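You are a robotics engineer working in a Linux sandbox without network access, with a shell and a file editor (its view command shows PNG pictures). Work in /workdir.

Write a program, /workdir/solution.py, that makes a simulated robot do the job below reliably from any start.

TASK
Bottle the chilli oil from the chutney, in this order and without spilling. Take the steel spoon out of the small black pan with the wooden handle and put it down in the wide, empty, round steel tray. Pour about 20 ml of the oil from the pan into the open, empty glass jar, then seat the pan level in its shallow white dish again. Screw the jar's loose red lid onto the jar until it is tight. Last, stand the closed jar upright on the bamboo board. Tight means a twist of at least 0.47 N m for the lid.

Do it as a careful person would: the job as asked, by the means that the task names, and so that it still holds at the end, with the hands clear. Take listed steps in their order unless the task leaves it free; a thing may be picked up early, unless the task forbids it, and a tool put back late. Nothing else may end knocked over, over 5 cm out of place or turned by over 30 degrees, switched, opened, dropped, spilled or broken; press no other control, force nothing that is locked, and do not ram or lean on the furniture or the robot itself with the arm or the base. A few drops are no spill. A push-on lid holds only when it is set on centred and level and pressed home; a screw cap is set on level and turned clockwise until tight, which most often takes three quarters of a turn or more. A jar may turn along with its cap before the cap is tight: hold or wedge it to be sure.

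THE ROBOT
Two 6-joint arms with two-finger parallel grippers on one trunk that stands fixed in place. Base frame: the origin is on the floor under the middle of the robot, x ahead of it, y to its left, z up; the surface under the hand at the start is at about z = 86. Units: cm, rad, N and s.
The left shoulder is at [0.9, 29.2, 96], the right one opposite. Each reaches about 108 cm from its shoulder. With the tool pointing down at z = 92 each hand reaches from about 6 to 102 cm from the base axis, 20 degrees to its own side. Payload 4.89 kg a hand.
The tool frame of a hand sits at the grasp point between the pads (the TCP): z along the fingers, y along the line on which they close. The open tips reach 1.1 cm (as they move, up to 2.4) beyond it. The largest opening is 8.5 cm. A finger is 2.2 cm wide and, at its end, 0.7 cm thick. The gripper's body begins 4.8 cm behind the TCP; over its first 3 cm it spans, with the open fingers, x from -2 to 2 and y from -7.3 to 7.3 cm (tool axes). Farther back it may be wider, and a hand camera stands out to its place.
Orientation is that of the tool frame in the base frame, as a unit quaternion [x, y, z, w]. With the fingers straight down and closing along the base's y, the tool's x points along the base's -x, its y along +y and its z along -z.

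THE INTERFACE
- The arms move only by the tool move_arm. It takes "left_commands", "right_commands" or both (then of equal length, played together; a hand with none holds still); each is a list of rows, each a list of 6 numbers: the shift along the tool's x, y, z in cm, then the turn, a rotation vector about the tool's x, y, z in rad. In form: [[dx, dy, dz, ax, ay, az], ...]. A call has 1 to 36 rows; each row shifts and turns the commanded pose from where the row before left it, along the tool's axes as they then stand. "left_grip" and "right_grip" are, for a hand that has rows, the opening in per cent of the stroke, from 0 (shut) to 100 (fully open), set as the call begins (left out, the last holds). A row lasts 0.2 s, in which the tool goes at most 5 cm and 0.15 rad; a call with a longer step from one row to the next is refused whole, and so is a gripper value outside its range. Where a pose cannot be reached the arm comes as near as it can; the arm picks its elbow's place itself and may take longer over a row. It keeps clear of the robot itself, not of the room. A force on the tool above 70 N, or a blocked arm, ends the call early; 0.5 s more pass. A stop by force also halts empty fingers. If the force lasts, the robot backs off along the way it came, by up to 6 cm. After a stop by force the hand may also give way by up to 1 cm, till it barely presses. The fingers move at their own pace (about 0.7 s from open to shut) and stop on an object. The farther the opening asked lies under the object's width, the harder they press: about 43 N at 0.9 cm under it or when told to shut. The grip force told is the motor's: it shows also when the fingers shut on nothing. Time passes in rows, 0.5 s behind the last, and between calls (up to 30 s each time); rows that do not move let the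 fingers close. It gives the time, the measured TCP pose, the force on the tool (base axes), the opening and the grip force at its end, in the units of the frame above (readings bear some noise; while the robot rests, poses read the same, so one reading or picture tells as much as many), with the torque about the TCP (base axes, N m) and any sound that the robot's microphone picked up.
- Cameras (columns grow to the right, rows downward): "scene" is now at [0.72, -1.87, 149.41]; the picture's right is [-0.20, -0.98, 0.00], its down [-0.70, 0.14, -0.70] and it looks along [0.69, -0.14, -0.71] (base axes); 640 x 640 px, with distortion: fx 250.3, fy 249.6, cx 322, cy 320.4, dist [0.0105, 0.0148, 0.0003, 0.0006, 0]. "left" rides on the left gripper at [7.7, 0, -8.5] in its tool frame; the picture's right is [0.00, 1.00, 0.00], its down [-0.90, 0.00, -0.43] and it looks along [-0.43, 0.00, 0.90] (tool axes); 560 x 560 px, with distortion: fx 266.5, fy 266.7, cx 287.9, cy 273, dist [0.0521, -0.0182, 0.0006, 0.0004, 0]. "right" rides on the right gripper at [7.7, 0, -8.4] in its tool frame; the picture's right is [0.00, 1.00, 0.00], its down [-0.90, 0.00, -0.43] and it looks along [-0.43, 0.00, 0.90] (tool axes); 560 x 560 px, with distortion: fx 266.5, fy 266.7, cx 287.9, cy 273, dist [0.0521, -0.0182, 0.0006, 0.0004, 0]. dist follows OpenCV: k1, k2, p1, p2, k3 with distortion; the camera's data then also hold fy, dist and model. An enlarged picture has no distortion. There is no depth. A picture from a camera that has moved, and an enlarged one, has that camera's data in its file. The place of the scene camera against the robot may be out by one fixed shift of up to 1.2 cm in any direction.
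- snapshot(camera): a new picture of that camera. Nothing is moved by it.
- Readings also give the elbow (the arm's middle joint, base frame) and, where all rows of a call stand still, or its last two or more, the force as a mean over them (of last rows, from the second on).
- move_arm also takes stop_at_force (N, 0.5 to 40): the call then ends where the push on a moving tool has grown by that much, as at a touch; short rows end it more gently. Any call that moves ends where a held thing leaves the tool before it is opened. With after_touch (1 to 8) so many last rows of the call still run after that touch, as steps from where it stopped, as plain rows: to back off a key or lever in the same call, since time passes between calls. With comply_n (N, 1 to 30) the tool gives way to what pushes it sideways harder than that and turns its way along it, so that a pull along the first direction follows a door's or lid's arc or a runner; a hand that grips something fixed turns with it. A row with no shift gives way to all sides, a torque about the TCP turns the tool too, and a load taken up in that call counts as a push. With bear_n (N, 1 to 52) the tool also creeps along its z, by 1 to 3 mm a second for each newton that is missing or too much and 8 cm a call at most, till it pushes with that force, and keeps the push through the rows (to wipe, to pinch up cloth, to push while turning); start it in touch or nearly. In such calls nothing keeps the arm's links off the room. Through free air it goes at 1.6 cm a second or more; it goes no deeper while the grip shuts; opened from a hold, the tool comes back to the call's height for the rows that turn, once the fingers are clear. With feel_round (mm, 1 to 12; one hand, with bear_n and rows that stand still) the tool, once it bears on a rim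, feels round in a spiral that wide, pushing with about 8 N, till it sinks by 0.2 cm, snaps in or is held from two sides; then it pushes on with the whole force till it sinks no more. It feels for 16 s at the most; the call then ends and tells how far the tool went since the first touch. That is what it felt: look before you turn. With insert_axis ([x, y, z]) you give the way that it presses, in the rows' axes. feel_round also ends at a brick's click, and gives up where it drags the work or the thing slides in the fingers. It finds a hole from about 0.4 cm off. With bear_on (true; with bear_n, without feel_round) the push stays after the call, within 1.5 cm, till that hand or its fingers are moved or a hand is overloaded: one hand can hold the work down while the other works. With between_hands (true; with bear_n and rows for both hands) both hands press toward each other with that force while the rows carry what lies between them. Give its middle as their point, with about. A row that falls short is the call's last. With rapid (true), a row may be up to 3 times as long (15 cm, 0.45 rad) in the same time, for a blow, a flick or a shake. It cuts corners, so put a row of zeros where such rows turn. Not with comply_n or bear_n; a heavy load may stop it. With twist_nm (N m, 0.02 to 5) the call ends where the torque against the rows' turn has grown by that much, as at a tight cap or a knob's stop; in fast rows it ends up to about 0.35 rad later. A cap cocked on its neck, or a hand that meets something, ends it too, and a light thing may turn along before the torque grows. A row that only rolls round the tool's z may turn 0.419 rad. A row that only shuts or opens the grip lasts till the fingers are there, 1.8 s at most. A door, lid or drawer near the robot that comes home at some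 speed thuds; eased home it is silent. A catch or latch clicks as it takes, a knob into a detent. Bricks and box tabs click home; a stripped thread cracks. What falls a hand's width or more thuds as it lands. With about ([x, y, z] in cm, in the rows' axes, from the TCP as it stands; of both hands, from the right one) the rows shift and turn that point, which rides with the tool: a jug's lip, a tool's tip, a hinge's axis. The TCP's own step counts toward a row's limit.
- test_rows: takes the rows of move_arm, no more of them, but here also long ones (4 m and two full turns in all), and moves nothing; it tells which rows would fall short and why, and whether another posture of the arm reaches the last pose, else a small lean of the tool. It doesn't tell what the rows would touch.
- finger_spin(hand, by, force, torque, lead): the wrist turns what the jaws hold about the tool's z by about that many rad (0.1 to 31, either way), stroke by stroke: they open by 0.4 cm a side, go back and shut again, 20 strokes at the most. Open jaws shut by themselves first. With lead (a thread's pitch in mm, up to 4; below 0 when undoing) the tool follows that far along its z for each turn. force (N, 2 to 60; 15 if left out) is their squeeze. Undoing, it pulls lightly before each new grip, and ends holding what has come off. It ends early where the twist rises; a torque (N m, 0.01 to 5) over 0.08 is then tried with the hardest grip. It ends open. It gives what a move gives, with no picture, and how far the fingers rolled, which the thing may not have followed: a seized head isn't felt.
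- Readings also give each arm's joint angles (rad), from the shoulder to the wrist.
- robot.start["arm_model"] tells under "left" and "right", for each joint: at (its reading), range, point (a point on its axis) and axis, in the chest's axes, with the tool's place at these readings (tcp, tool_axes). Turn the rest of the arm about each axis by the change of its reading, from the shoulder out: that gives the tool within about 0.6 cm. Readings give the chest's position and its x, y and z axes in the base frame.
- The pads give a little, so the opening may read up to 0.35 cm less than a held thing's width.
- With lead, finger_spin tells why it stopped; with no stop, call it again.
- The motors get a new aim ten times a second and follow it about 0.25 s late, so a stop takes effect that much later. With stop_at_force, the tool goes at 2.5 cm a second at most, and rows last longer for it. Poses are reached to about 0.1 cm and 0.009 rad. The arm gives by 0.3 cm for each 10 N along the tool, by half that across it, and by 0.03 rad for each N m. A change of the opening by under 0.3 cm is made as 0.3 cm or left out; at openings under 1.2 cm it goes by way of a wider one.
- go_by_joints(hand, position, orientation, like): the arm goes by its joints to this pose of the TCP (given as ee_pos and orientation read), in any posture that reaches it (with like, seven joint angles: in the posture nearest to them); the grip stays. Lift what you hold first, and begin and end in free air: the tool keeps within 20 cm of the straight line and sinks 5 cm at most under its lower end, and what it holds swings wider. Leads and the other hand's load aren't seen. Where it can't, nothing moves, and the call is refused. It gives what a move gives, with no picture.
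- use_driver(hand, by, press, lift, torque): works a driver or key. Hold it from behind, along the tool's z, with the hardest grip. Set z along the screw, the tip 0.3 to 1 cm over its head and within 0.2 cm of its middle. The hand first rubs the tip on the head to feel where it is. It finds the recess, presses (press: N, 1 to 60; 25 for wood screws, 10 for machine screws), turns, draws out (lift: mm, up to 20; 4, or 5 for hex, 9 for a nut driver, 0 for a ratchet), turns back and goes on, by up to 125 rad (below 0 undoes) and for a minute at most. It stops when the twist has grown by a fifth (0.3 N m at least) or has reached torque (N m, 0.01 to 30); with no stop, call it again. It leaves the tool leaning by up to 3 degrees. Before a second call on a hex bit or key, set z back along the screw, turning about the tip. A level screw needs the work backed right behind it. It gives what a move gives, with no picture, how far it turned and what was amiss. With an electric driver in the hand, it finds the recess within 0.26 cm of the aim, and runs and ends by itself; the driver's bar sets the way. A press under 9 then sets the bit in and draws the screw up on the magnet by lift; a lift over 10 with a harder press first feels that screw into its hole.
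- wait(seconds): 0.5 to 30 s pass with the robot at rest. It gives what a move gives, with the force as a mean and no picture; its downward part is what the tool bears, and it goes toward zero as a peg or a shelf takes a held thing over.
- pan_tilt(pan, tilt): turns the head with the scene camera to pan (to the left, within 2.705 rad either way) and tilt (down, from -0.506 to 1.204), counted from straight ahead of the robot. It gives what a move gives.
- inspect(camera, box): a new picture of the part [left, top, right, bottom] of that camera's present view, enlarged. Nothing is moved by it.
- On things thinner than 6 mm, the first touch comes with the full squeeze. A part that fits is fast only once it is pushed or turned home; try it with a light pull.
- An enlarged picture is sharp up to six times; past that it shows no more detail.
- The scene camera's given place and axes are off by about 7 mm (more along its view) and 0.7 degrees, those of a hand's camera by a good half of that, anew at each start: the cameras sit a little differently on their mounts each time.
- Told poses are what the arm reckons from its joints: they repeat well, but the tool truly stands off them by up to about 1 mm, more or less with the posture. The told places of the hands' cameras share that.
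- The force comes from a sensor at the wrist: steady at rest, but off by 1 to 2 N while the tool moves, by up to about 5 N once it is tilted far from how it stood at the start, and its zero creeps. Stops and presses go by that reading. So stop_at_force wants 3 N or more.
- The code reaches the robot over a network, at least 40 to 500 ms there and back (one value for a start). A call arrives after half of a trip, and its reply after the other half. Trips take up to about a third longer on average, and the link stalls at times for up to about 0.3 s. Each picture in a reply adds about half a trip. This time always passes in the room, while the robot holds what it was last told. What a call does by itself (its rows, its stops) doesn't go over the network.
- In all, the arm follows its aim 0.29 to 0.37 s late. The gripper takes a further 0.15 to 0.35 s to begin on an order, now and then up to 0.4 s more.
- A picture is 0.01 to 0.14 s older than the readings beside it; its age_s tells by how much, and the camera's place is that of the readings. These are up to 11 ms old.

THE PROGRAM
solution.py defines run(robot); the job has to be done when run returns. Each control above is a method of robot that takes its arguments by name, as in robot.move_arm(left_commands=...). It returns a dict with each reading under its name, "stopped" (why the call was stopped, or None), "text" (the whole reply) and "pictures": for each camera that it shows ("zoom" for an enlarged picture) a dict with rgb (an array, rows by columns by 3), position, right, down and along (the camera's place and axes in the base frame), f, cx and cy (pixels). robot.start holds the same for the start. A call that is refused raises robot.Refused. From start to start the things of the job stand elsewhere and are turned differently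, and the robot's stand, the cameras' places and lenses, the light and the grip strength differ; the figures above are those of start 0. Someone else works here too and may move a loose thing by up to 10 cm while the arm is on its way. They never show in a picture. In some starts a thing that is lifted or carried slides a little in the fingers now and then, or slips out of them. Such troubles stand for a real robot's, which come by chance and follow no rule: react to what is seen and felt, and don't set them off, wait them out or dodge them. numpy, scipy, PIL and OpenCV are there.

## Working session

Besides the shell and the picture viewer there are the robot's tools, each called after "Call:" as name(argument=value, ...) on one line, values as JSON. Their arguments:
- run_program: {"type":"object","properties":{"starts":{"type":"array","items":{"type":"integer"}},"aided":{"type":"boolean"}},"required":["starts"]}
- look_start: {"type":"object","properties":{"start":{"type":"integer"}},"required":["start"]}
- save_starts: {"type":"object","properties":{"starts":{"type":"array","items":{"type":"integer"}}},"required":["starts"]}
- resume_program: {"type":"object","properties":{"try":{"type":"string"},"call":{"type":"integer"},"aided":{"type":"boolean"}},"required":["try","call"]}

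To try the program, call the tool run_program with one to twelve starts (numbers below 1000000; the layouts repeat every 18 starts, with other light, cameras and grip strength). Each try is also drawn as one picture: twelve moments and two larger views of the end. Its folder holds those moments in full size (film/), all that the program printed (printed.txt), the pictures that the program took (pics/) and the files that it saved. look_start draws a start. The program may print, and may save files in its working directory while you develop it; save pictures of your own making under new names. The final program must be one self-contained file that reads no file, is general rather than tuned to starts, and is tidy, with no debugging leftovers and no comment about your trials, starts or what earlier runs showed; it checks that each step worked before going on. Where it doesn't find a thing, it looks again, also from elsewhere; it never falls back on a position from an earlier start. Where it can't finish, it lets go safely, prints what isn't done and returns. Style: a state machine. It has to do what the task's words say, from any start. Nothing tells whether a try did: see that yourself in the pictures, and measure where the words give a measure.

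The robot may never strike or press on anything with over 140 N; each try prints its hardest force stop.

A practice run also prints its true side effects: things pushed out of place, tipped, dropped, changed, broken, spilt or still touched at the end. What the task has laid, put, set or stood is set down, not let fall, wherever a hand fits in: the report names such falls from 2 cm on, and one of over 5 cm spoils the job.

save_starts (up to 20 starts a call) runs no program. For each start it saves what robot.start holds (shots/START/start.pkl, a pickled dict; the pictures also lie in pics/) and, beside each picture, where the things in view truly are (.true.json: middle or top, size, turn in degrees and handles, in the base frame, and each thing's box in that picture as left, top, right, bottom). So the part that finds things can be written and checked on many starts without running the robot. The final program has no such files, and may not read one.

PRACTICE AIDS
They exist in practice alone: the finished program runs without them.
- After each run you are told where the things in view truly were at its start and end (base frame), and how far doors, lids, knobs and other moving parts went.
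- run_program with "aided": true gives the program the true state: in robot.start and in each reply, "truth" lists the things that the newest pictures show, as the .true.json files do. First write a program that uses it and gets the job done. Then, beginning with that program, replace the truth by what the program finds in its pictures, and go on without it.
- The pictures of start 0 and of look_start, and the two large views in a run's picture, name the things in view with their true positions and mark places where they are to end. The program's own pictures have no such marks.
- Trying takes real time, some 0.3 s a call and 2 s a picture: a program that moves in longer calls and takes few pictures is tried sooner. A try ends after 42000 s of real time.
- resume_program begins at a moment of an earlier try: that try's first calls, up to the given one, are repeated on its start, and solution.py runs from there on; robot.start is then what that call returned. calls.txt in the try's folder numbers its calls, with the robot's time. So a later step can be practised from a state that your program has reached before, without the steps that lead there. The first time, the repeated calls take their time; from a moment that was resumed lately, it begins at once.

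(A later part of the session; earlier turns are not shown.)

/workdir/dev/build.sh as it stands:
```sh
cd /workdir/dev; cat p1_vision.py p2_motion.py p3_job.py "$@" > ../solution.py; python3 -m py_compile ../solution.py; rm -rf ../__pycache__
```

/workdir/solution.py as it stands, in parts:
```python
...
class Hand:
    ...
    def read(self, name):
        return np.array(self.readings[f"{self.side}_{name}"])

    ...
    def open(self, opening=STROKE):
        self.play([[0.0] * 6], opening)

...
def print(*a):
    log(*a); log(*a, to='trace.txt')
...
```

```bash
cd /workdir/runs; for d in 031_start5 032_start11; do awk '/fit_outline pan 5/ {if ($NF>best) {best=$NF; line=$0}; next} {if (line) print line; line=""; best=0; print}' $d/trace.txt | grep -v places | cut -c1-170 | head -48; done
```

```text
  248 s  take_pan
       167 250.6 L 1 [ 36.05  40.06 117.97] F [ 0.3 -0.4  0.8] Tz 0.0 w 8.52 0.0 
       170 253.2 R 6 [ 59.48 -11.42 102.9 ] F [ 0.5  0.5 -1. ] Tz -0.05 w 4.72 0.1 
       fit_outline pan 5 [72.11  3.57 94.51] d [-0.51  0.48  2.01] tilt 34.65 share 1.0
       find_handle 231.11
       174 256.1 R 2 [ 58.35 -13.48 103.09] F [-0.4 -0.1 -0.6] Tz -0.04 w 4.72 0.1 
       fit_outline pan 5 [72.1   3.53 94.46] d [-1.01  0.96 -0.05] tilt 34.71 share 0.92
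       find_handle 231.26
       176 259.6 R 9 [65.24 -5.33 95.12] F [-1.  -0.7 -0.9] Tz -0.03 w 4.72 0.1 
       fit_outline pan 5 [72.11  3.59 94.37] d [ 0.01  0.06 -0.08] tilt 34.65 share 0.96
       find_handle 225.01
       178 264.0 R 9 [64.56 -4.28 89.58] F [-1.5 -0.2  4.1] Tz -0.03 w 4.72 0.0 
       179 266.3 R 1 [64.67 -4.45 89.64] F [-0.1 -2.5  6.7] Tz -0.08 w 2.36 29.7 
       fit_outline pan 5 [72.1   3.68 94.27] d [-0.01  0.09 -0.1 ] tilt 34.18 share 0.96
       181 271.9 R 21 [63.66 -4.67 94.77] F [-1.5 -0.7 -3.5] Tz 0.12 w 2.36 29.3 
       fit_outline pan 5 [71.76  4.05 94.97] d [-0.25  0.2  -0.5 ] tilt 4.02 share 0.99
       183 274.0 R 4 [63.76 -4.85 97.34] F [-0.5 -1.4 -4.6] Tz 0.0 w 2.36 29.5 
       fit_outline pan 5 [72.19  3.55 98.19] d [0.02 0.02 0.01] tilt 0.02 share 1.0
  274 s  seat_pan
       187 277.6 L 1 [ 35.98  40.04 117.99] F [ 0.1 -0.4  0.7] Tz -0.01 w 8.52 0.1 
       fit_outline pan 5 [72.19  3.55 98.18] d [-0.01  0.02  0.02] tilt 0.03 share 1.0
       189 281.5 R 13 [71.72 -5.37 97.16] F [-1.3  0.1 -5.1] Tz -0.14 w 2.36 30.3 
       fit_outline pan 5 [82.35 -0.11 98.09] d [-0.05  0.01 -0.02] tilt 0.48 share 1.0
       fit_outline dish 2 [81.91  0.14 90.6 ] d [-0.5   0.16  0.  ] tilt 0.0 share 0.32
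       191 283.5 R 3 [71.74 -5.35 95.31] F [-0.5  0.  -4.3] Tz -0.05 w 2.36 30.1 
       192 286.6 R 11 [71.8  -5.35 93.22] F [-0.1 -0.1 -3.4] Tz 0.06 w 2.36 29.8 
       193 288.1 R 1 [71.77 -5.27 93.23] F [-0.8 -0.1 -0.4] Tz -0.04 w 4.68 0.1 
  288 s  check_pan
       196 294.3 R 16 [ 71.7   -5.37 102.04] F [ 0.3  1.3 -1.6] Tz -0.13 w 4.68 0.1 
       fit_outline pan 5 [82.39  0.09 94.21] d [-0.03  0.11  0.07] tilt 0.21 share 1.0
       find_handle 205.25
       199 298.4 R 11 [ 54.94 -31.92 111.94] F [ 0.   1.9 -0.6] Tz -0.22 w 4.68 0.1 
  298 s  choose_stand
Not done: lid tight; jar on the board
  283 s  take_pan
       169 287.0 L 1 [ 36.01  40.06 117.98] F [ 1.  -0.4  1. ] Tz 0.01 w 8.51 0.2 
       172 290.2 R 6 [ 56.03 -17.63 102.98] F [-1.  -1.5 -0.6] Tz 0.05 w 4.67 0.2 
       fit_outline pan 5 [65.83 -0.4  92.35] d [-0.72 -0.17 -0.15] tilt 15.07 share 1.0
       find_handle 236.77
       176 293.9 R 3 [ 53.82 -18.84 103.01] F [-0.6 -2.3 -1.5] Tz 0.12 w 4.67 0.1 
       fit_outline pan 5 [65.79 -0.42 92.35] d [-0.79 -0.27 -0.  ] tilt 15.04 share 1.0
       find_handle 236.57
       178 298.0 R 10 [ 59.53 -10.15  94.29] F [-1.2 -2.3 -0.7] Tz 0.12 w 4.67 0.0 
       fit_outline pan 5 [65.83 -0.39 92.22] d [-0.72  0.04 -0.13] tilt 15.18 share 1.0
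       find_handle 236.61
       180 302.2 R 8 [ 59.51 -10.14  89.16] F [-1.  -2.3 -0.9] Tz 0.13 w 4.67 0.1 
       181 304.4 R 1 [ 59.52 -10.14  89.17] F [-1.5 -1.7 -1. ] Tz 0.14 w 2.36 36.5 
       fit_outline pan 5 [65.79 -0.41 92.14] d [-0.03 -0.02 -0.08] tilt 15.12 share 1.0
       183 308.0 R 9 [ 59.21 -10.34  92.78] F [-0.9 -2.6 -5. ] Tz 0.06 w 2.39 37.0 
       fit_outline pan 5 [65.71 -0.35 93.43] d [-0.03  0.01 -0.25] tilt 1.84 share 0.99
       185 310.4 R 3 [ 59.31 -10.3   95.  ] F [-0.7 -2.3 -5.1] Tz 0.08 w 2.39 36.6 
       fit_outline pan 5 [65.91 -0.43 95.94] d [-0.   -0.01 -0.14] tilt 0.06 share 0.99
  310 s  seat_pan
       189 314.7 L 1 [ 36.03  40.04 117.97] F [0.2 0.4 0.9] Tz 0.0 w 8.51 0.1 
       190 317.0 R 6 [ 65.86 -10.32  97.  ] F [-1.2 -2.7 -4.9] Tz 0.07 w 2.36 37.0 
       fit_outline pan 5 [72.37 -0.39 97.98] d [ 0.01 -0.01  0.08] tilt 0.19 share 1.0
       192 322.2 R 17 [76.82 -5.55 96.91] F [-0.9 -1.5 -5.2] Tz 0.15 w 2.36 36.7 
       fit_outline pan 5 [87.44 -0.12 97.9 ] d [ 0.03  0.08 -0.06] tilt 0.19 share 0.99
       fit_outline dish 2 [86.92  0.08 90.6 ] d [-0.5   0.33  0.  ] tilt 0.0 share 0.32
       194 324.6 R 3 [76.83 -5.65 95.18] F [-1.  -0.8 -4.7] Tz 0.06 w 2.36 37.0 
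       195 327.9 R 11 [76.75 -5.62 93.04] F [-1.1 -1.  -4. ] Tz 0.09 w 2.36 36.4 
       196 329.6 R 1 [76.77 -5.62 93.08] F [-0.4 -1.  -1.4] Tz 0.11 w 4.67 0.0 
  330 s  check_pan
       199 335.1 R 10 [ 76.82  -5.64 102.05] F [-0.7 -0.5 -1.1] Tz 0.05 w 4.67 0.2 
       fit_outline pan 5 [87.47 -0.22 94.17] d [0.04 0.27 0.07] tilt 0.21 share 1.0
       find_handle 207.0
       202 339.9 R 11 [ 55.   -32.05 111.87] F [ 0.  -0.3 -1.5] Tz 0.1 w 4.67 0.0 
  340 s  choose_stand
Not done: lid tight; jar on the board
```

```bash
cd /workdir/dev && sh build.sh && awk 'length>120 {print FILENAME": "FNR": "length}' ../solution.py; python -m pyflakes ../solution.py 2>&1 | head; sed -n '1,135p' p3_job.py
```

```text
python3.13: No module named pyflakes


# ---------------------------------------------------------------- the job

# How a thing is found, the usual height of its top, and how its outline is fitted after that.
Kind = namedtuple("Kind", "find height outline freedom", defaults=(None, 2))
KINDS = {"jar": Kind(find_jar, RING_TOP, RING),
         "lid": Kind(find_lid, LID_LOOSE, LID, 3),
         "closed jar": Kind(find_lid, LID_SET, CAP, 3),
         "dish": Kind(find_dish, DISH_RIM, DISH),
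         "pan": Kind(find_pan, PAN_RIM),
         "tray": Kind(find_tray, TRAY_RIM)}

SPOON_WIDTH, HANDLE_WIDTH, LID_WIDTH, JAR_WIDTH = (0.1, 2.0), (1.8, 3.0), (5.7, 6.4), (6.6, 7.4)
SPOON_PROFILE = [(3.5, -2.0, 0.35), (6.5, 0.1, 0.45), (9.2, 1.85, 0.7), (11.3, 2.9, 0.7)]
SPOON_GRIP, SPOON_RISE = 9.2, 1.85       # from the middle of the pan's rim
SPOON_DIP, PADS = 58.0, 1.5              # the tool's dip on the leaning spoon; how far beyond the TCP it is held
# Where the spoon is held, from its middle; an opening so light that it does not flip; the dip that lays it down.
Pinch = namedtuple("Pinch", "reach opening dip")
AT_THE_END, AT_THE_ARCH = Pinch(5.0, 0.9, 45.0), Pinch(1.5, 0.35, 88.0)
HANDLE_GRIP, HANDLE_DIP = 12.7, 39.0     # held so, the handle's tail bears on the palm
LEAST_DIP = 21.0                         # flatter, the wrist would meet the counter
PAN_LIFT, PAN_ASIDE = 3.8, 15.0          # carried so high it just clears the dish; it waits so far from the jar
SAFE_TILT, MOST_TILT = 24.0, 85.0        # of the pan: nothing runs out yet; nothing is left to run out
LID_UNDER_TCP, LID_OPENING = 0.45, 7.4
LID_PINCH = 5.8                          # an opening so light that the lid can swivel between the pads
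WRIST_SWING = 74.0                       # of one stroke on the lid, clear of the other hand
GIVE = 0.025                             # cm that the wrist gives way for each N while it screws

# The right arm works from above on the spoon, then turns its wrist over to work from the front.
FROM_ABOVE = Pose(np.array([45.0, -32.0, 118.0]), aim(200))
FROM_FRONT = Pose(np.array([55.0, -32.0, 112.0]), aim(20, HANDLE_DIP))
FRONT_JOINTS = np.radians([-19, -4, 0, 101, -40, -61, -27])

GOALS = SPOON_LAID, OIL_POURED, PAN_SEATED, LID_SCREWED, JAR_STOOD = (
    "spoon in the tray", "about 20 ml of oil in the jar", "pan level in its dish", "lid tight", "jar on the board")
MOST_VISITS = 8


class Job:
    """The state machine. Each state is a method that gives the name of the next."""

    def __init__(self, robot):
        self.robot = robot
        readings = dict(robot.start)
        self.left = Hand(robot, "left", readings, Pose(np.array([36.0, 40.0, 118.0]), aim(120)))
        self.right = Hand(robot, "right", readings, FROM_ABOVE)
        self.places = {}          # the middle of each thing's top, as last seen
        self.done = set()
        self.pan_axes = None      # as last seen: x away from the handle, z out of the bowl
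        self.spoon = None         # the azimuth in which the spoon's handle points
        self.pinch = None         # how the spoon is held
        self.heading = None       # of the right hand at its present work
        self.pan_in_hand = None   # the pan's pose in the right tool's axes
        self.seat = None          # the pan's pose in its dish
        self.tilt = SAFE_TILT     # the most that the pan has been tilted
        self.oil = 0.0            # ml in the jar
        self.poured = False
        self.turned = 0.0         # how far the lid has been screwed on
        self.stand = None         # the jar's place on the board

    def run(self, state="survey"):
        """Step through the states. A state that meets trouble is entered anew."""
        visits, lost = Counter(), None
        while state != "end" and visits[state] < MOST_VISITS:
            visits[state] += 1
            print(f"{self.left.readings['t']:5.0f} s  {state}")
            try:
                if lost:
                    self.search(lost)
                    lost = None
                state = self.step(state)
            except (Trouble, self.robot.Refused) as trouble:
                print(f"         {trouble}")
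                lost = trouble.name if isinstance(trouble, Lost) else None
        if state != "end":
            self.give_up()
        missing = [goal for goal in GOALS if goal not in self.done]
        print("Not done: " + "; ".join(missing) if missing else "The job is done.")

    def step(self, state):
        self.left.call("wait", seconds=1.0)       # a state begins with what the jaws hold once all is at rest
        return getattr(self, state)()

    def give_up(self):
        for let_go in self.level_pan, self.left.put_back, self.release_jar, self.right.put_back:
            try:
                let_go()
            except (Trouble, self.robot.Refused) as trouble:
                print(f"         {trouble}")

    # ------------------------------------------------------------ finding things

    def search(self, *names):
        """Find things on the counter with the head's camera, the hands out of its way."""
        self.level_pan()
        self.left.withdraw()
        self.release_jar()
        self.right.withdraw()
        for pan in 0.0, 0.5, -0.5:
            self.robot.pan_tilt(pan=pan, tilt=0.8)
            view = View(self.robot.snapshot(camera="scene")["pictures"]["scene"])
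            found = {name: KINDS[name].find(view, self.places[name], 25) if name in self.places
                     else KINDS[name].find(view, np.array([55, 0, KINDS[name].height]), 52) for name in names}
            self.places.update({name: place for name, place in found.items() if place is not None})
            names = [name for name in names if found[name] is None]
            if not names:
                return
        raise Trouble(f"found no {' and no '.join(names)}")

    def spot(self, view, name):
        """Find a thing near its last place; gives how far from there it is."""
        kind, last = KINDS[name], self.places[name]
        place = kind.find(view, last, 14)
        if place is None:
            raise Lost(name)
        if name == "pan":
            place = self.measure_pan(view, place)
        elif kind.outline:
            fit = fit_outline(view, kind.outline, place)
            if kind.freedom > 2:
                fit = fit_outline(view, kind.outline, fit.centre, UP, kind.freedom, NARROW)
            if fit.share < 0.3:
                raise Lost(name)
            place = fit.centre
        self.places[name] = place
        return apart(place, last)

    def measure_pan(self, view, near):
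        """Note how the pan lies, be it level or leaning any way; gives the middle of its rim."""
        guesses = [(near, unit(UP + lean)) for lean in (0, *0.45 * level(np.arange(0, 360, 90)))]
        azimuths = np.arange(0, 360, 0.25)
        if self.pan_axes is not None:
            guesses.append((self.places["pan"], self.pan_axes[:, 2]))
            azimuths = self.handle + np.arange(-50, 50, 0.25)
```

```bash
cd /workdir/dev && sh build.sh && cd .. && wc -l solution.py && python3 -c "import ast;ast.parse(open('solution.py').read());print('ok')" && tail -30 solution.py && ls runs | tail -5
```

```text
1318 solution.py
ok
            return "check_jar"
        on_board = LID_TIGHT + BOARD_TOP - COUNTER + 0.55
        start = at_least(hand.pose, on_board + 1.2)
        hand.go(start, pace=GENTLE)
        corner = self.way_to_stand(start.place)
        hand.go(*[Pose(at_height(point, start.place[2]), start.axes) for point in (corner, self.stand)], pace=STEADY)
        if not hand.lower(start.place[2] - on_board + 1.0, 4):
            raise Trouble("the jar did not meet the board")
        hand.open()
        return "check_jar"

    def check_jar(self):
        """See whether the closed jar stands on the board, and take it up again if it does not."""
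        hand = self.left
        if not hand.holds(LID_WIDTH):
            on_board = LID_TIGHT + BOARD_TOP - COUNTER
            self.places["closed jar"] = at_height(hand.pose.place, on_board)
            azimuth = azimuth_of(hand.pose.axes[:, 0])
            self.close_in(hand, "closed jar", lambda top: overhead(top, aim(azimuth), 7), opening=STROKE)
            top = self.places["closed jar"]
            if apart(top, self.stand) < 2.5 and abs(top[2] - on_board) < 0.7:
                self.done.add(JAR_STOOD)
                hand.withdraw()
                return "end"
            self.lift_by_top("closed jar", azimuth)
        return "stand_jar"


def run(robot):
    Job(robot).run()
030_start3
030_start5
030_start8
031_start5
032_start11
```

Call:
run_program(starts=[18,19,20,21,22,23])

```text
start 18: the program ran to its end; ended at 387 s after 289 calls; force stops 0; side effects: none; picture: runs/033_start18/film.png
truly, at the start (base frame, cm): steel spoon middle [82.7, -5.1, 93.0], turned -84.0 degrees; spice tin lid middle [49.8, -32.7, 86.8], turned -68.0 degrees; tempering pan middle [76.2, -1.9, 91.7], turned -90.0 degrees; chutney jar middle [56.8, -6.7, 90.4], turned -156.0 degrees; dish top [82.4, 0.3, 88.6], turned -90.0 degrees; bamboo board middle [81.3, 3.5, 86.9], turned -94.0 degrees; lid middle [52.0, 22.0, 86.7], turned -90.0 degrees
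truly, at the end (base frame, cm): steel spoon middle [49.6, -32.7, 87.1], turned -80.0 degrees; spice tin lid middle [49.8, -32.7, 86.8], turned -68.0 degrees; tempering pan middle [76.3, -1.7, 91.7], turned -91.0 degrees; chutney jar middle [74.4, 19.3, 92.2], turned -162.0 degrees; dish top [82.4, 0.3, 88.6], turned -90.0 degrees; bamboo board middle [81.3, 3.5, 86.9], turned -94.0 degrees; rock salt cup middle [70.3, -41.5, 88.2], turned -90.0 degrees; turmeric cup middle [74.2, -36.1, 88.2], turned -90.0 degrees; round spice tin middle [76.0, -41.5, 88.6], turned -90.0 degrees; split gram cup middle [74.2, -46.9, 88.2], turned -90.0 degrees; chilli flakes cup middle [80.6, -38.2, 88.2], turned -90.0 degrees; cumin seeds cup middle [80.6, -44.9, 88.2], turned -90.0 degrees
truly, parts that move: small burner knob turns from 0 (shut) to 160 (open) degrees: 0 at the start, 0 to 0 on the way, 0 at the end; right counter cupboard door turns from 0 (shut) to 94 (open) degrees: 0 at the start, 0 to 0 on the way, 0 at the end; top left counter drawer slides from 0 (shut) to 705 (open) mm: 0 at the start, 0 to 0 on the way, 0 at the end; second left counter drawer slides from 0 (shut) to 705 (open) mm: 0 at the start, 0 to 0 on the way, 0 at the end; left counter cupboard door turns from 0 (shut) to 94 (open) degrees: 0 at the start, 0 to 0 on the way, 0 at the end
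    0 s  survey
    6 s  calibrate_left
   36 s  calibrate_right
   56 s  take_spoon
   74 s  lay_spoon
         the tray has moved
   84 s  lay_spoon
  100 s  turn_wrist
  109 s  take_pan
  125 s  watch_jar
         the left hand stopped: stopped in row 2 (left hand): the force on the tool changed by as much as was asked; the commanded pose now lies on the row's line, as far along as the tool got
  138 s  watch_jar
  150 s  pour
         18 ml of oil are in the jar
  212 s  seat_pan
  231 s  check_pan
  238 s  choose_stand
  243 s  take_lid
  257 s  set_lid
  277 s  check_lid
  280 s  hold_jar
  296 s  screw_lid
  350 s  tighten_lid
         the lid took 0.73 N m after 261 degrees
  364 s  stand_jar
  380 s  check_jar
The job is done.

start 19: the program ran to its end; ended at 389 s after 266 calls; force stops 0; side effects: none; picture: runs/033_start19/film.png
truly, at the start (base frame, cm): steel spoon middle [87.7, 0.0, 93.0], turned -84.0 degrees; spice tin lid middle [52.7, -18.6, 86.8], turned 157.0 degrees; tempering pan middle [81.2, 3.1, 91.7], turned -90.0 degrees; chutney jar middle [59.5, 4.8, 90.4], turned 25.0 degrees; dish top [87.4, 5.4, 88.6], turned -90.0 degrees; bamboo board middle [86.3, 8.5, 86.9], turned -94.0 degrees; lid middle [57.0, 27.0, 86.7], turned -90.0 degrees
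truly, at the end (base frame, cm): steel spoon middle [52.4, -18.7, 87.1], turned -82.0 degrees; spice tin lid middle [52.7, -18.6, 86.8], turned 157.0 degrees; tempering pan middle [81.3, 3.3, 91.7], turned -91.0 degrees; chutney jar middle [79.3, 24.3, 92.2], turned 24.0 degrees; dish top [87.4, 5.4, 88.6], turned -90.0 degrees; bamboo board middle [86.3, 8.5, 86.9], turned -94.0 degrees; rock salt cup middle [75.3, -36.5, 88.2], turned -90.0 degrees; turmeric cup middle [79.2, -31.1, 88.2], turned -90.0 degrees; split gram cup middle [79.2, -41.9, 88.2], turned -90.0 degrees; round spice tin middle [81.0, -36.5, 88.6], turned -90.0 degrees; chilli flakes cup middle [85.6, -33.1, 88.2], turned -90.0 degrees; cumin seeds cup middle [85.6, -39.9, 88.2], turned -90.0 degrees
truly, parts that move: top left counter drawer slides from 0 (shut) to 705 (open) mm: 0 at the start, 0 to 0 on the way, 0 at the end; second left counter drawer slides from 0 (shut) to 705 (open) mm: 0 at the start, 0 to 0 on the way, 0 at the end; left counter cupboard door turns from 0 (shut) to 94 (open) degrees: 0 at the start, 0 to 0 on the way, 0 at the end
    0 s  survey
    7 s  calibrate_left
   37 s  calibrate_right
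   59 s  take_spoon
   80 s  lay_spoon
  100 s  turn_wrist
  111 s  take_pan
  128 s  watch_jar
  142 s  pour
         19 ml of oil are in the jar
  209 s  seat_pan
  228 s  check_pan
  237 s  choose_stand
  242 s  take_lid
  258 s  set_lid
  273 s  check_lid
  277 s  hold_jar
  294 s  screw_lid
  349 s  tighten_lid
         the lid took 0.69 N m after 260 degrees
  363 s  stand_jar
  381 s  check_jar
The job is done.

start 20: the program ran to its end; ended at 467 s after 290 calls; force stops 0; side effects: none; picture: runs/033_start20/film.png
truly, at the start (base frame, cm): steel spoon middle [82.7, -5.1, 93.0], turned -84.0 degrees; spice tin lid middle [45.6, -28.0, 86.8], turned 83.0 degrees; tempering pan middle [76.2, -1.9, 91.7], turned -90.0 degrees; chutney jar middle [56.1, -10.1, 90.4], turned 21.0 degrees; dish top [82.4, 0.3, 88.6], turned -90.0 degrees; bamboo board middle [81.3, 3.5, 86.9], turned -94.0 degrees; lid middle [52.0, 22.0, 86.7], turned -90.0 degrees
truly, at the end (base frame, cm): steel spoon middle [45.3, -28.6, 87.1], turned -80.0 degrees; spice tin lid middle [45.6, -28.0, 86.8], turned 83.0 degrees; tempering pan middle [76.3, -1.7, 91.7], turned -91.0 degrees; chutney jar middle [74.2, 18.9, 92.2], turned 15.0 degrees; dish top [82.4, 0.3, 88.6], turned -90.0 degrees; bamboo board middle [81.3, 3.5, 86.9], turned -94.0 degrees; rock salt cup middle [70.3, -41.5, 88.2], turned -90.0 degrees; turmeric cup middle [74.2, -36.1, 88.2], turned -90.0 degrees; round spice tin middle [76.0, -41.5, 88.6], turned -90.0 degrees; split gram cup middle [74.2, -46.9, 88.2], turned -90.0 degrees; chilli flakes cup middle [80.6, -38.2, 88.2], turned -90.0 degrees; cumin seeds cup middle [80.6, -44.9, 88.2], turned -90.0 degrees; garlic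 clove middle [68.2, 39.2, 87.0], turned -142.0 degrees
truly, parts that move: small burner knob turns from 0 (shut) to 160 (open) degrees: 0 at the start, 0 to 0 on the way, 0 at the end; right counter cupboard door turns from 0 (shut) to 94 (open) degrees: 0 at the start, 0 to 0 on the way, 0 at the end; top left counter drawer slides from 0 (shut) to 705 (open) mm: 0 at the start, 0 to 0 on the way, 0 at the end; left counter cupboard door turns from 0 (shut) to 94 (open) degrees: 0 at the start, 0 to 0 on the way, 0 at the end
    0 s  survey
    8 s  calibrate_left
   41 s  calibrate_right
   66 s  take_spoon
   89 s  lay_spoon
  110 s  turn_wrist
  121 s  take_pan
         the right hand stopped: stopped in row 3 (right hand): the held thing left the tool; the commanded pose is now the measured one
  141 s  take_pan
  160 s  watch_jar
  177 s  pour
         21 ml of oil are in the jar
  264 s  seat_pan
  287 s  check_pan
  296 s  choose_stand
  301 s  take_lid
  317 s  set_lid
  334 s  check_lid
  339 s  hold_jar
  358 s  screw_lid
  420 s  tighten_lid
         the lid took 0.69 N m after 264 degrees
  439 s  stand_jar
  459 s  check_jar
The job is done.

start 21: the program ran to its end; ended at 426 s after 275 calls; force stops 0; side effects: none; picture: runs/033_start21/film.png
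truly, at the start (base frame, cm): steel spoon middle [82.7, -10.1, 93.0], turned -84.0 degrees; spice tin lid middle [46.2, -32.8, 86.8], turned 163.0 degrees; tempering pan middle [76.2, -6.9, 91.7], turned -90.0 degrees; chutney jar middle [49.6, -2.9, 90.4], turned 134.0 degrees; bamboo board middle [81.3, -1.5, 86.9], turned -94.0 degrees; lid middle [52.0, 17.0, 86.7], turned -90.0 degrees; garlic clove middle [68.2, 34.2, 87.0], turned -142.0 degrees; garlic clove middle [71.4, 32.3, 87.0], turned -90.0 degrees; garlic clove middle [68.8, 37.9, 87.0], turned 126.0 degrees; small steel plate middle [71.0, 35.5, 86.8], turned -90.0 degrees; garlic clove middle [74.0, 34.9, 87.0], turned 2.0 degrees; garlic clove middle [72.5, 38.0, 87.0], turned 94.0 degrees
truly, at the end (base frame, cm): steel spoon middle [46.5, -32.5, 87.1], turned -81.0 degrees; spice tin lid middle [46.2, -32.8, 86.8], turned 163.0 degrees; tempering pan middle [76.4, -6.8, 91.7], turned -90.0 degrees; chutney jar middle [74.3, 13.9, 92.2], turned 131.0 degrees; dish top [82.4, -4.7, 88.6], turned -90.0 degrees; bamboo board middle [81.3, -1.5, 86.9], turned -94.0 degrees; rock salt cup middle [70.3, -46.5, 88.2], turned -90.0 degrees; turmeric cup middle [74.2, -41.1, 88.2], turned -90.0 degrees; round spice tin middle [76.0, -46.5, 88.6], turned -90.0 degrees; split gram cup middle [74.2, -51.9, 88.2], turned -90.0 degrees; chilli flakes cup middle [80.6, -43.2, 88.2], turned -90.0 degrees; cumin seeds cup middle [80.6, -49.9, 88.2], turned -90.0 degrees
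truly, parts that move: small burner knob turns from 0 (shut) to 160 (open) degrees: 0 at the start, 0 to 0 on the way, 0 at the end; right counter cupboard door turns from 0 (shut) to 94 (open) degrees: 0 at the start, 0 to 0 on the way, 0 at the end; top left counter drawer slides from 0 (shut) to 705 (open) mm: 0 at the start, 0 to 0 on the way, 0 at the end; left counter cupboard door turns from 0 (shut) to 94 (open) degrees: 0 at the start, 0 to 0 on the way, 0 at the end
    0 s  survey
    7 s  calibrate_left
   39 s  calibrate_right
   62 s  take_spoon
   85 s  lay_spoon
  105 s  turn_wrist
  116 s  take_pan
  133 s  watch_jar
  148 s  pour
         19 ml of oil are in the jar
  222 s  seat_pan
  243 s  check_pan
  251 s  choose_stand
  256 s  take_lid
  273 s  set_lid
  306 s  check_lid
  309 s  hold_jar
  327 s  screw_lid
  384 s  tighten_lid
         the lid took 0.74 N m after 262 degrees
  399 s  stand_jar
  418 s  check_jar
The job is done.

start 22: the program ran to its end; ended at 438 s after 283 calls; force stops 0; side effects: none; picture: runs/033_start22/film.png
truly, at the start (base frame, cm): steel spoon middle [82.7, -5.0, 93.0], turned -84.0 degrees; spice tin lid middle [53.0, -35.3, 86.8], turned 93.0 degrees; tempering pan middle [76.2, -1.9, 91.7], turned -90.0 degrees; chutney jar middle [39.3, 4.6, 90.4], turned -72.0 degrees; dish top [82.4, 0.4, 88.6], turned -90.0 degrees; bamboo board middle [81.3, 3.5, 86.9], turned -94.0 degrees; lid middle [52.0, 22.0, 86.7], turned -90.0 degrees
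truly, at the end (base frame, cm): steel spoon middle [53.1, -35.4, 87.1], turned -81.0 degrees; spice tin lid middle [53.0, -35.3, 86.8], turned 93.0 degrees; tempering pan middle [76.2, -1.7, 91.7], turned -91.0 degrees; chutney jar middle [74.5, 19.3, 92.2], turned -75.0 degrees; dish top [82.4, 0.4, 88.6], turned -90.0 degrees; bamboo board middle [81.3, 3.5, 86.9], turned -94.0 degrees; rock salt cup middle [70.3, -41.5, 88.2], turned -90.0 degrees; turmeric cup middle [74.2, -36.1, 88.2], turned -90.0 degrees; round spice tin middle [76.0, -41.5, 88.6], turned -90.0 degrees; split gram cup middle [74.2, -46.9, 88.2], turned -90.0 degrees; chilli flakes cup middle [80.6, -38.1, 88.2], turned -90.0 degrees; cumin seeds cup middle [80.6, -44.9, 88.2], turned -90.0 degrees; garlic clove middle [68.2, 39.2, 87.0], turned -142.0 degrees
truly, parts that move: small burner knob turns from 0 (shut) to 160 (open) degrees: 0 at the start, 0 to 0 on the way, 0 at the end; right counter cupboard door turns from 0 (shut) to 94 (open) degrees: 0 at the start, 0 to 0 on the way, 0 at the end; top left counter drawer slides from 0 (shut) to 705 (open) mm: 0 at the start, 0 to 0 on the way, 0 at the end; left counter cupboard door turns from 0 (shut) to 94 (open) degrees: 0 at the start, 0 to 0 on the way, 0 at the end
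    0 s  survey
    8 s  calibrate_left
   39 s  calibrate_right
   63 s  take_spoon
   87 s  lay_spoon
  108 s  turn_wrist
  118 s  take_pan
  136 s  watch_jar
  153 s  pour
         17 ml of oil are in the jar
  218 s  pour
         20 ml of oil are in the jar
  244 s  seat_pan
  267 s  check_pan
  276 s  choose_stand
  281 s  take_lid
  298 s  set_lid
  312 s  check_lid
  316 s  hold_jar
  335 s  screw_lid
  394 s  tighten_lid
         the lid took 0.70 N m after 262 degrees
  410 s  stand_jar
  429 s  check_jar
The job is done.

start 23: the program ran to its end; ended at 475 s after 278 calls; force stops 0; side effects: none; picture: runs/033_start23/film.png
truly, at the start (base frame, cm): steel spoon middle [82.7, -5.0, 93.0], turned -84.0 degrees; spice tin lid middle [46.3, -28.5, 86.8], turned 123.0 degrees; tempering pan middle [76.2, -1.9, 91.7], turned -90.0 degrees; chutney jar middle [40.7, 18.1, 90.4], turned 111.0 degrees; dish top [82.4, 0.4, 88.6], turned -90.0 degrees; bamboo board middle [81.3, 3.5, 86.9], turned -94.0 degrees; lid middle [52.0, 22.0, 86.7], turned -90.0 degrees; garlic clove middle [68.2, 39.2, 87.0], turned -142.0 degrees; garlic clove middle [71.4, 37.3, 87.0], turned -90.0 degrees; garlic clove middle [68.8, 42.9, 87.0], turned 126.0 degrees; small steel plate middle [71.0, 40.5, 86.8], turned -90.0 degrees; garlic clove middle [74.0, 39.9, 87.0], turned 2.0 degrees; garlic clove middle [72.5, 43.1, 87.0], turned 94.0 degrees
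truly, at the end (base frame, cm): steel spoon middle [46.2, -28.4, 87.1], turned -87.0 degrees; spice tin lid middle [46.3, -28.5, 86.8], turned 123.0 degrees; tempering pan middle [76.2, -1.8, 91.7], turned -92.0 degrees; chutney jar middle [74.2, 19.1, 92.2], turned 108.0 degrees; dish top [82.4, 0.4, 88.6], turned -90.0 degrees; bamboo board middle [81.3, 3.5, 86.9], turned -94.0 degrees; rock salt cup middle [70.3, -41.5, 88.2], turned -90.0 degrees; turmeric cup middle [74.2, -36.1, 88.2], turned -90.0 degrees; round spice tin middle [76.0, -41.5, 88.6], turned -90.0 degrees; split gram cup middle [74.2, -46.9, 88.2], turned -90.0 degrees; chilli flakes cup middle [80.6, -38.1, 88.2], turned -90.0 degrees; cumin seeds cup middle [80.6, -44.9, 88.2], turned -90.0 degrees; garlic clove middle [68.2, 39.2, 87.0], turned -142.0 degrees
truly, parts that move: small burner knob turns from 0 (shut) to 160 (open) degrees: 0 at the start, 0 to 0 on the way, 0 at the end; right counter cupboard door turns from 0 (shut) to 94 (open) degrees: 0 at the start, 0 to 0 on the way, 0 at the end; top left counter drawer slides from 0 (shut) to 705 (open) mm: 0 at the start, 0 to 0 on the way, 0 at the end; second left counter drawer slides from 0 (shut) to 705 (open) mm: 0 at the start, 0 to 0 on the way, 0 at the end
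    0 s  survey
    8 s  calibrate_left
   41 s  calibrate_right
   68 s  take_spoon
   91 s  lay_spoon
  113 s  turn_wrist
  124 s  take_pan
  144 s  watch_jar
  162 s  pour
         17 ml of oil are in the jar
  236 s  pour
         20 ml of oil are in the jar
  270 s  seat_pan
  294 s  check_pan
  303 s  choose_stand
  308 s  take_lid
  326 s  set_lid
  341 s  check_lid
  345 s  hold_jar
  366 s  screw_lid
  427 s  tighten_lid
         the lid took 0.69 N m after 262 degrees
  445 s  stand_jar
  465 s  check_jar
The job is done.
```

View /workdir/runs/033_start18/film.png

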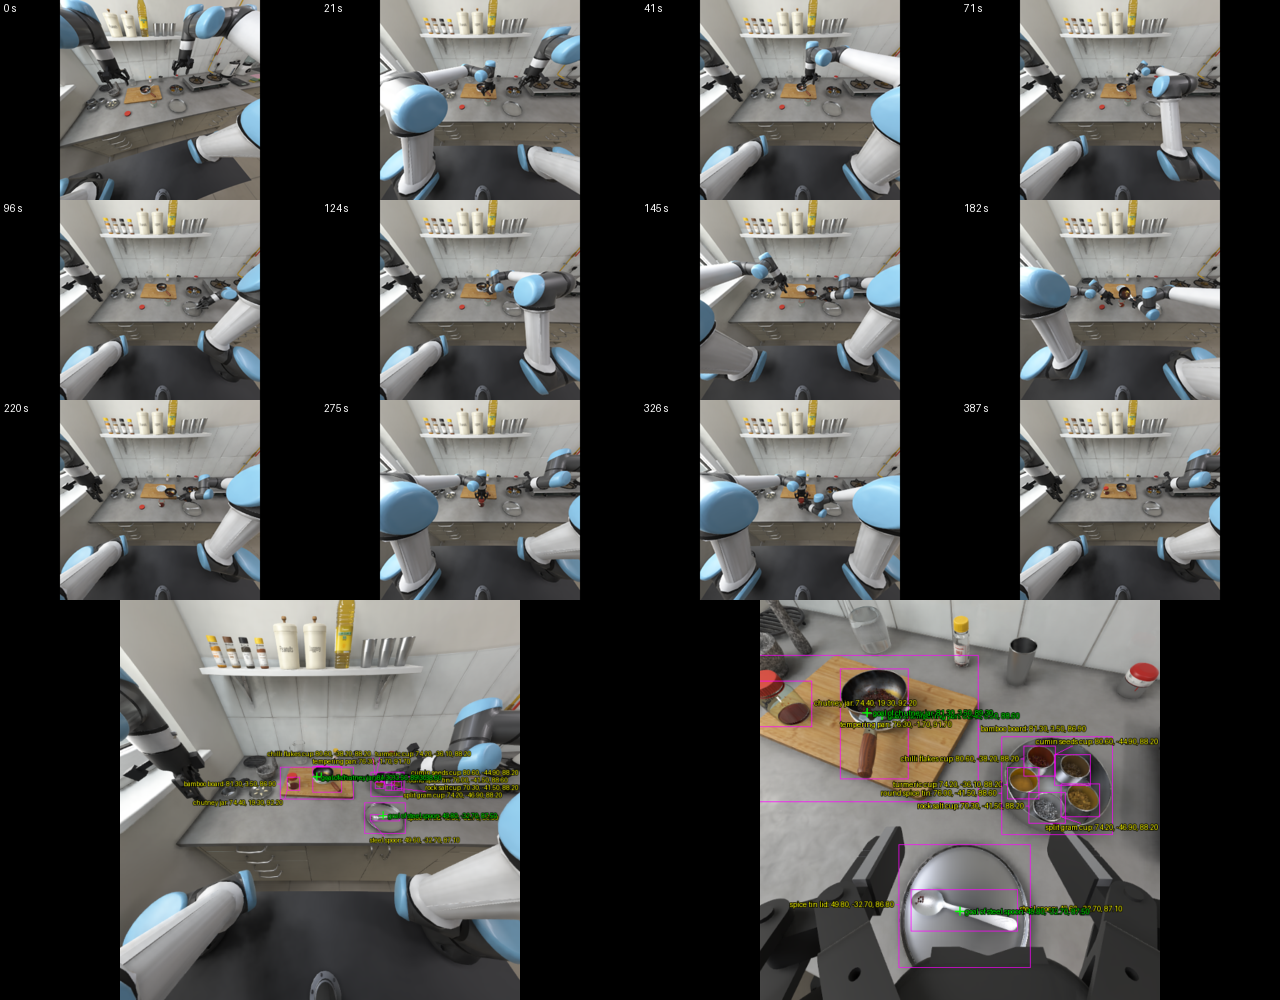

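```bash
cd /workdir/runs/033_start18; ls; ls pics | head -150 | tr '\n' ' '; sed -n 1,140p calls.txt | cut -c1-200
```

```text
calls.txt
film
film.png
pics
printed.txt
solution.py
000_left.json 000_left.png 000_right.json 000_right.png 000_scene.json 000_scene.png 008_scene.json 008_scene.png 013_left.json 013_left.png 016_left.json 016_left.png 018_left.json 018_left.png 019_zoom.json 019_zoom.png 022_left.json 022_left.png 023_zoom.json 023_zoom.png 025_left.json 025_left.png 026_zoom.json 026_zoom.png 029_left.json 029_left.png 030_zoom.json 030_zoom.png 038_right.json 038_right.png 041_right.json 041_right.png 042_zoom.json 042_zoom.png 044_right.json 044_right.png 045_zoom.json 045_zoom.png 048_right.json 048_right.png 049_zoom.json 049_zoom.png 051_right.json 051_right.png 052_zoom.json 052_zoom.png 058_right.json 058_right.png 063_right.json 063_right.png 074_right.json 074_right.png 076_right.json 076_right.png 081_right.json 081_right.png 083_right.json 083_right.png 088_right.json 088_right.png 099_right.json 099_right.png 102_right.json 102_right.png 105_right.json 105_right.png 108_right.json 108_right.png 110_right.json 110_right.png 115_left.json 115_left.png 117_right.json 117_right.png 118_left.json 118_left.png 126_left.json 126_left.png 129_left.json 129_left.png 132_right.json 132_right.png 133_left.json 133_left.png 140_right.json 140_right.png 141_left.json 141_left.png 143_right.json 143_right.png 146_zoom.json 146_zoom.png 147_right.json 147_right.png 151_zoom.json 151_zoom.png 152_right.json 152_right.png 155_zoom.json 155_zoom.png 156_right.json 156_right.png 159_zoom.json 159_zoom.png 160_right.json 160_right.png 164_zoom.json 164_zoom.png 165_right.json 165_right.png 168_zoom.json 168_zoom.png 169_right.json 169_right.png 173_zoom.json 173_zoom.png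 175_zoom.json 175_zoom.png 177_zoom.json 177_zoom.png 178_right.json 178_right.png 181_zoom.json 181_zoom.png 182_right.json 182_right.png 186_zoom.json 186_zoom.png 188_zoom.json 188_zoom.png 190_zoom.json 190_zoom.png 191_right.json 191_right.png 194_zoom.json 194_zoom.png 198_zoom.json 198_zoom.png 200_zoom.json 200_zoom.png 203_zoom.json 203_zoom.png 210_right.json 210_right.png 212_right.json 212_right.png 220_right.json 220_right.png 226_left.json 226_left.png 1 1.6 s wait
2 1.6 s test_rows
3 4.6 s move_arm
4 4.6 s test_rows
5 6.3 s move_arm
6 7.6 s pan_tilt
7 7.7 s snapshot
8 11.0 s wait
9 11.1 s test_rows
10 14.8 s move_arm
11 14.9 s snapshot
12 15.0 s test_rows
13 15.9 s move_arm
14 16.0 s snapshot
15 17.0 s move_arm
16 17.1 s snapshot
17 17.3 s inspect
18 20.7 s move_arm
19 20.8 s snapshot
20 21.0 s inspect
21 24.3 s move_arm
22 24.4 s snapshot
23 24.6 s inspect
24 28.0 s move_arm
25 28.1 s snapshot
26 28.3 s inspect
27 31.7 s move_arm
28 31.8 s test_rows
29 35.5 s move_arm
30 37.1 s wait
31 37.1 s test_rows
32 40.0 s move_arm
33 40.1 s snapshot
34 41.1 s move_arm
35 41.2 s snapshot
36 41.4 s inspect
37 44.9 s move_arm
38 45.0 s snapshot
39 45.2 s inspect
40 48.6 s move_arm
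41 48.7 s snapshot
42 48.9 s inspect
43 52.3 s move_arm
44 52.3 s snapshot
45 52.6 s inspect
46 55.9 s move_arm
47 57.6 s wait
48 57.6 s test_rows
49 60.1 s move_arm
50 60.2 s snapshot
51 60.9 s test_rows
52 60.9 s test_rows
53 65.0 s move_arm
54 65.1 s snapshot
55 65.8 s test_rows
56 66.9 s move_arm
57 69.4 s move_arm
58 71.3 s move_arm
59 74.1 s move_arm
60 75.7 s wait
61 75.8 s test_rows
62 81.7 s move_arm
63 81.8 s snapshot
64 83.6 s move_arm
65 83.7 s snapshot
66 85.4 s wait
67 85.5 s test_rows
68 87.7 s move_arm
69 87.8 s snapshot
70 89.6 s move_arm
71 89.7 s snapshot
72 95.7 s move_arm
73 97.0 s move_arm
74 99.5 s move_arm
75 99.6 s snapshot
76 101.3 s wait
77 101.4 s test_rows
78 105.5 s move_arm
79 109.3 s go_by_joints
80 110.9 s wait
81 111.0 s test_rows
82 111.1 s test_rows
83 114.0 s move_arm
84 114.1 s snapshot
85 116.7 s move_arm
86 116.8 s snapshot
87 120.0 s move_arm
88 122.1 s move_arm
89 122.2 s snapshot
90 123.6 s move_arm
91 123.7 s snapshot
92 125.0 s move_arm
93 125.1 s snapshot
94 126.8 s wait
95 126.8 s test_rows
96 130.2 s move_arm
97 130.2 s snapshot
98 134.4 s move_arm
99 134.5 s snapshot
100 134.7 s snapshot
101 134.8 s test_rows
102 136.6 s move_arm
103 137.6 s move_arm
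104 139.2 s wait
105 139.4 s test_rows
106 141.2 s move_arm
107 141.3 s snapshot
108 141.5 s test_rows
109 143.0 s move_arm
110 143.1 s snapshot
111 145.2 s move_arm
112 145.3 s snapshot
113 145.5 s snapshot
114 145.7 s test_rows
115 147.3 s move_arm
116 149.7 s move_arm
117 151.2 s wait
118 153.5 s move_arm
119 153.6 s snapshot
120 153.8 s snapshot
121 156.1 s move_arm
122 156.2 s snapshot
123 157.6 s move_arm
124 159.7 s wait
125 159.8 s inspect
126 159.9 s snapshot
127 161.3 s move_arm
128 163.4 s wait
129 163.4 s inspect
130 163.6 s snapshot
131 165.0 s move_arm
132 167.1 s wait
133 167.1 s inspect
134 167.2 s snapshot
135 168.6 s move_arm
136 170.7 s wait
137 170.8 s inspect
138 170.9 s snapshot
139 172.1 s move_arm
140 174.2 s wait
```

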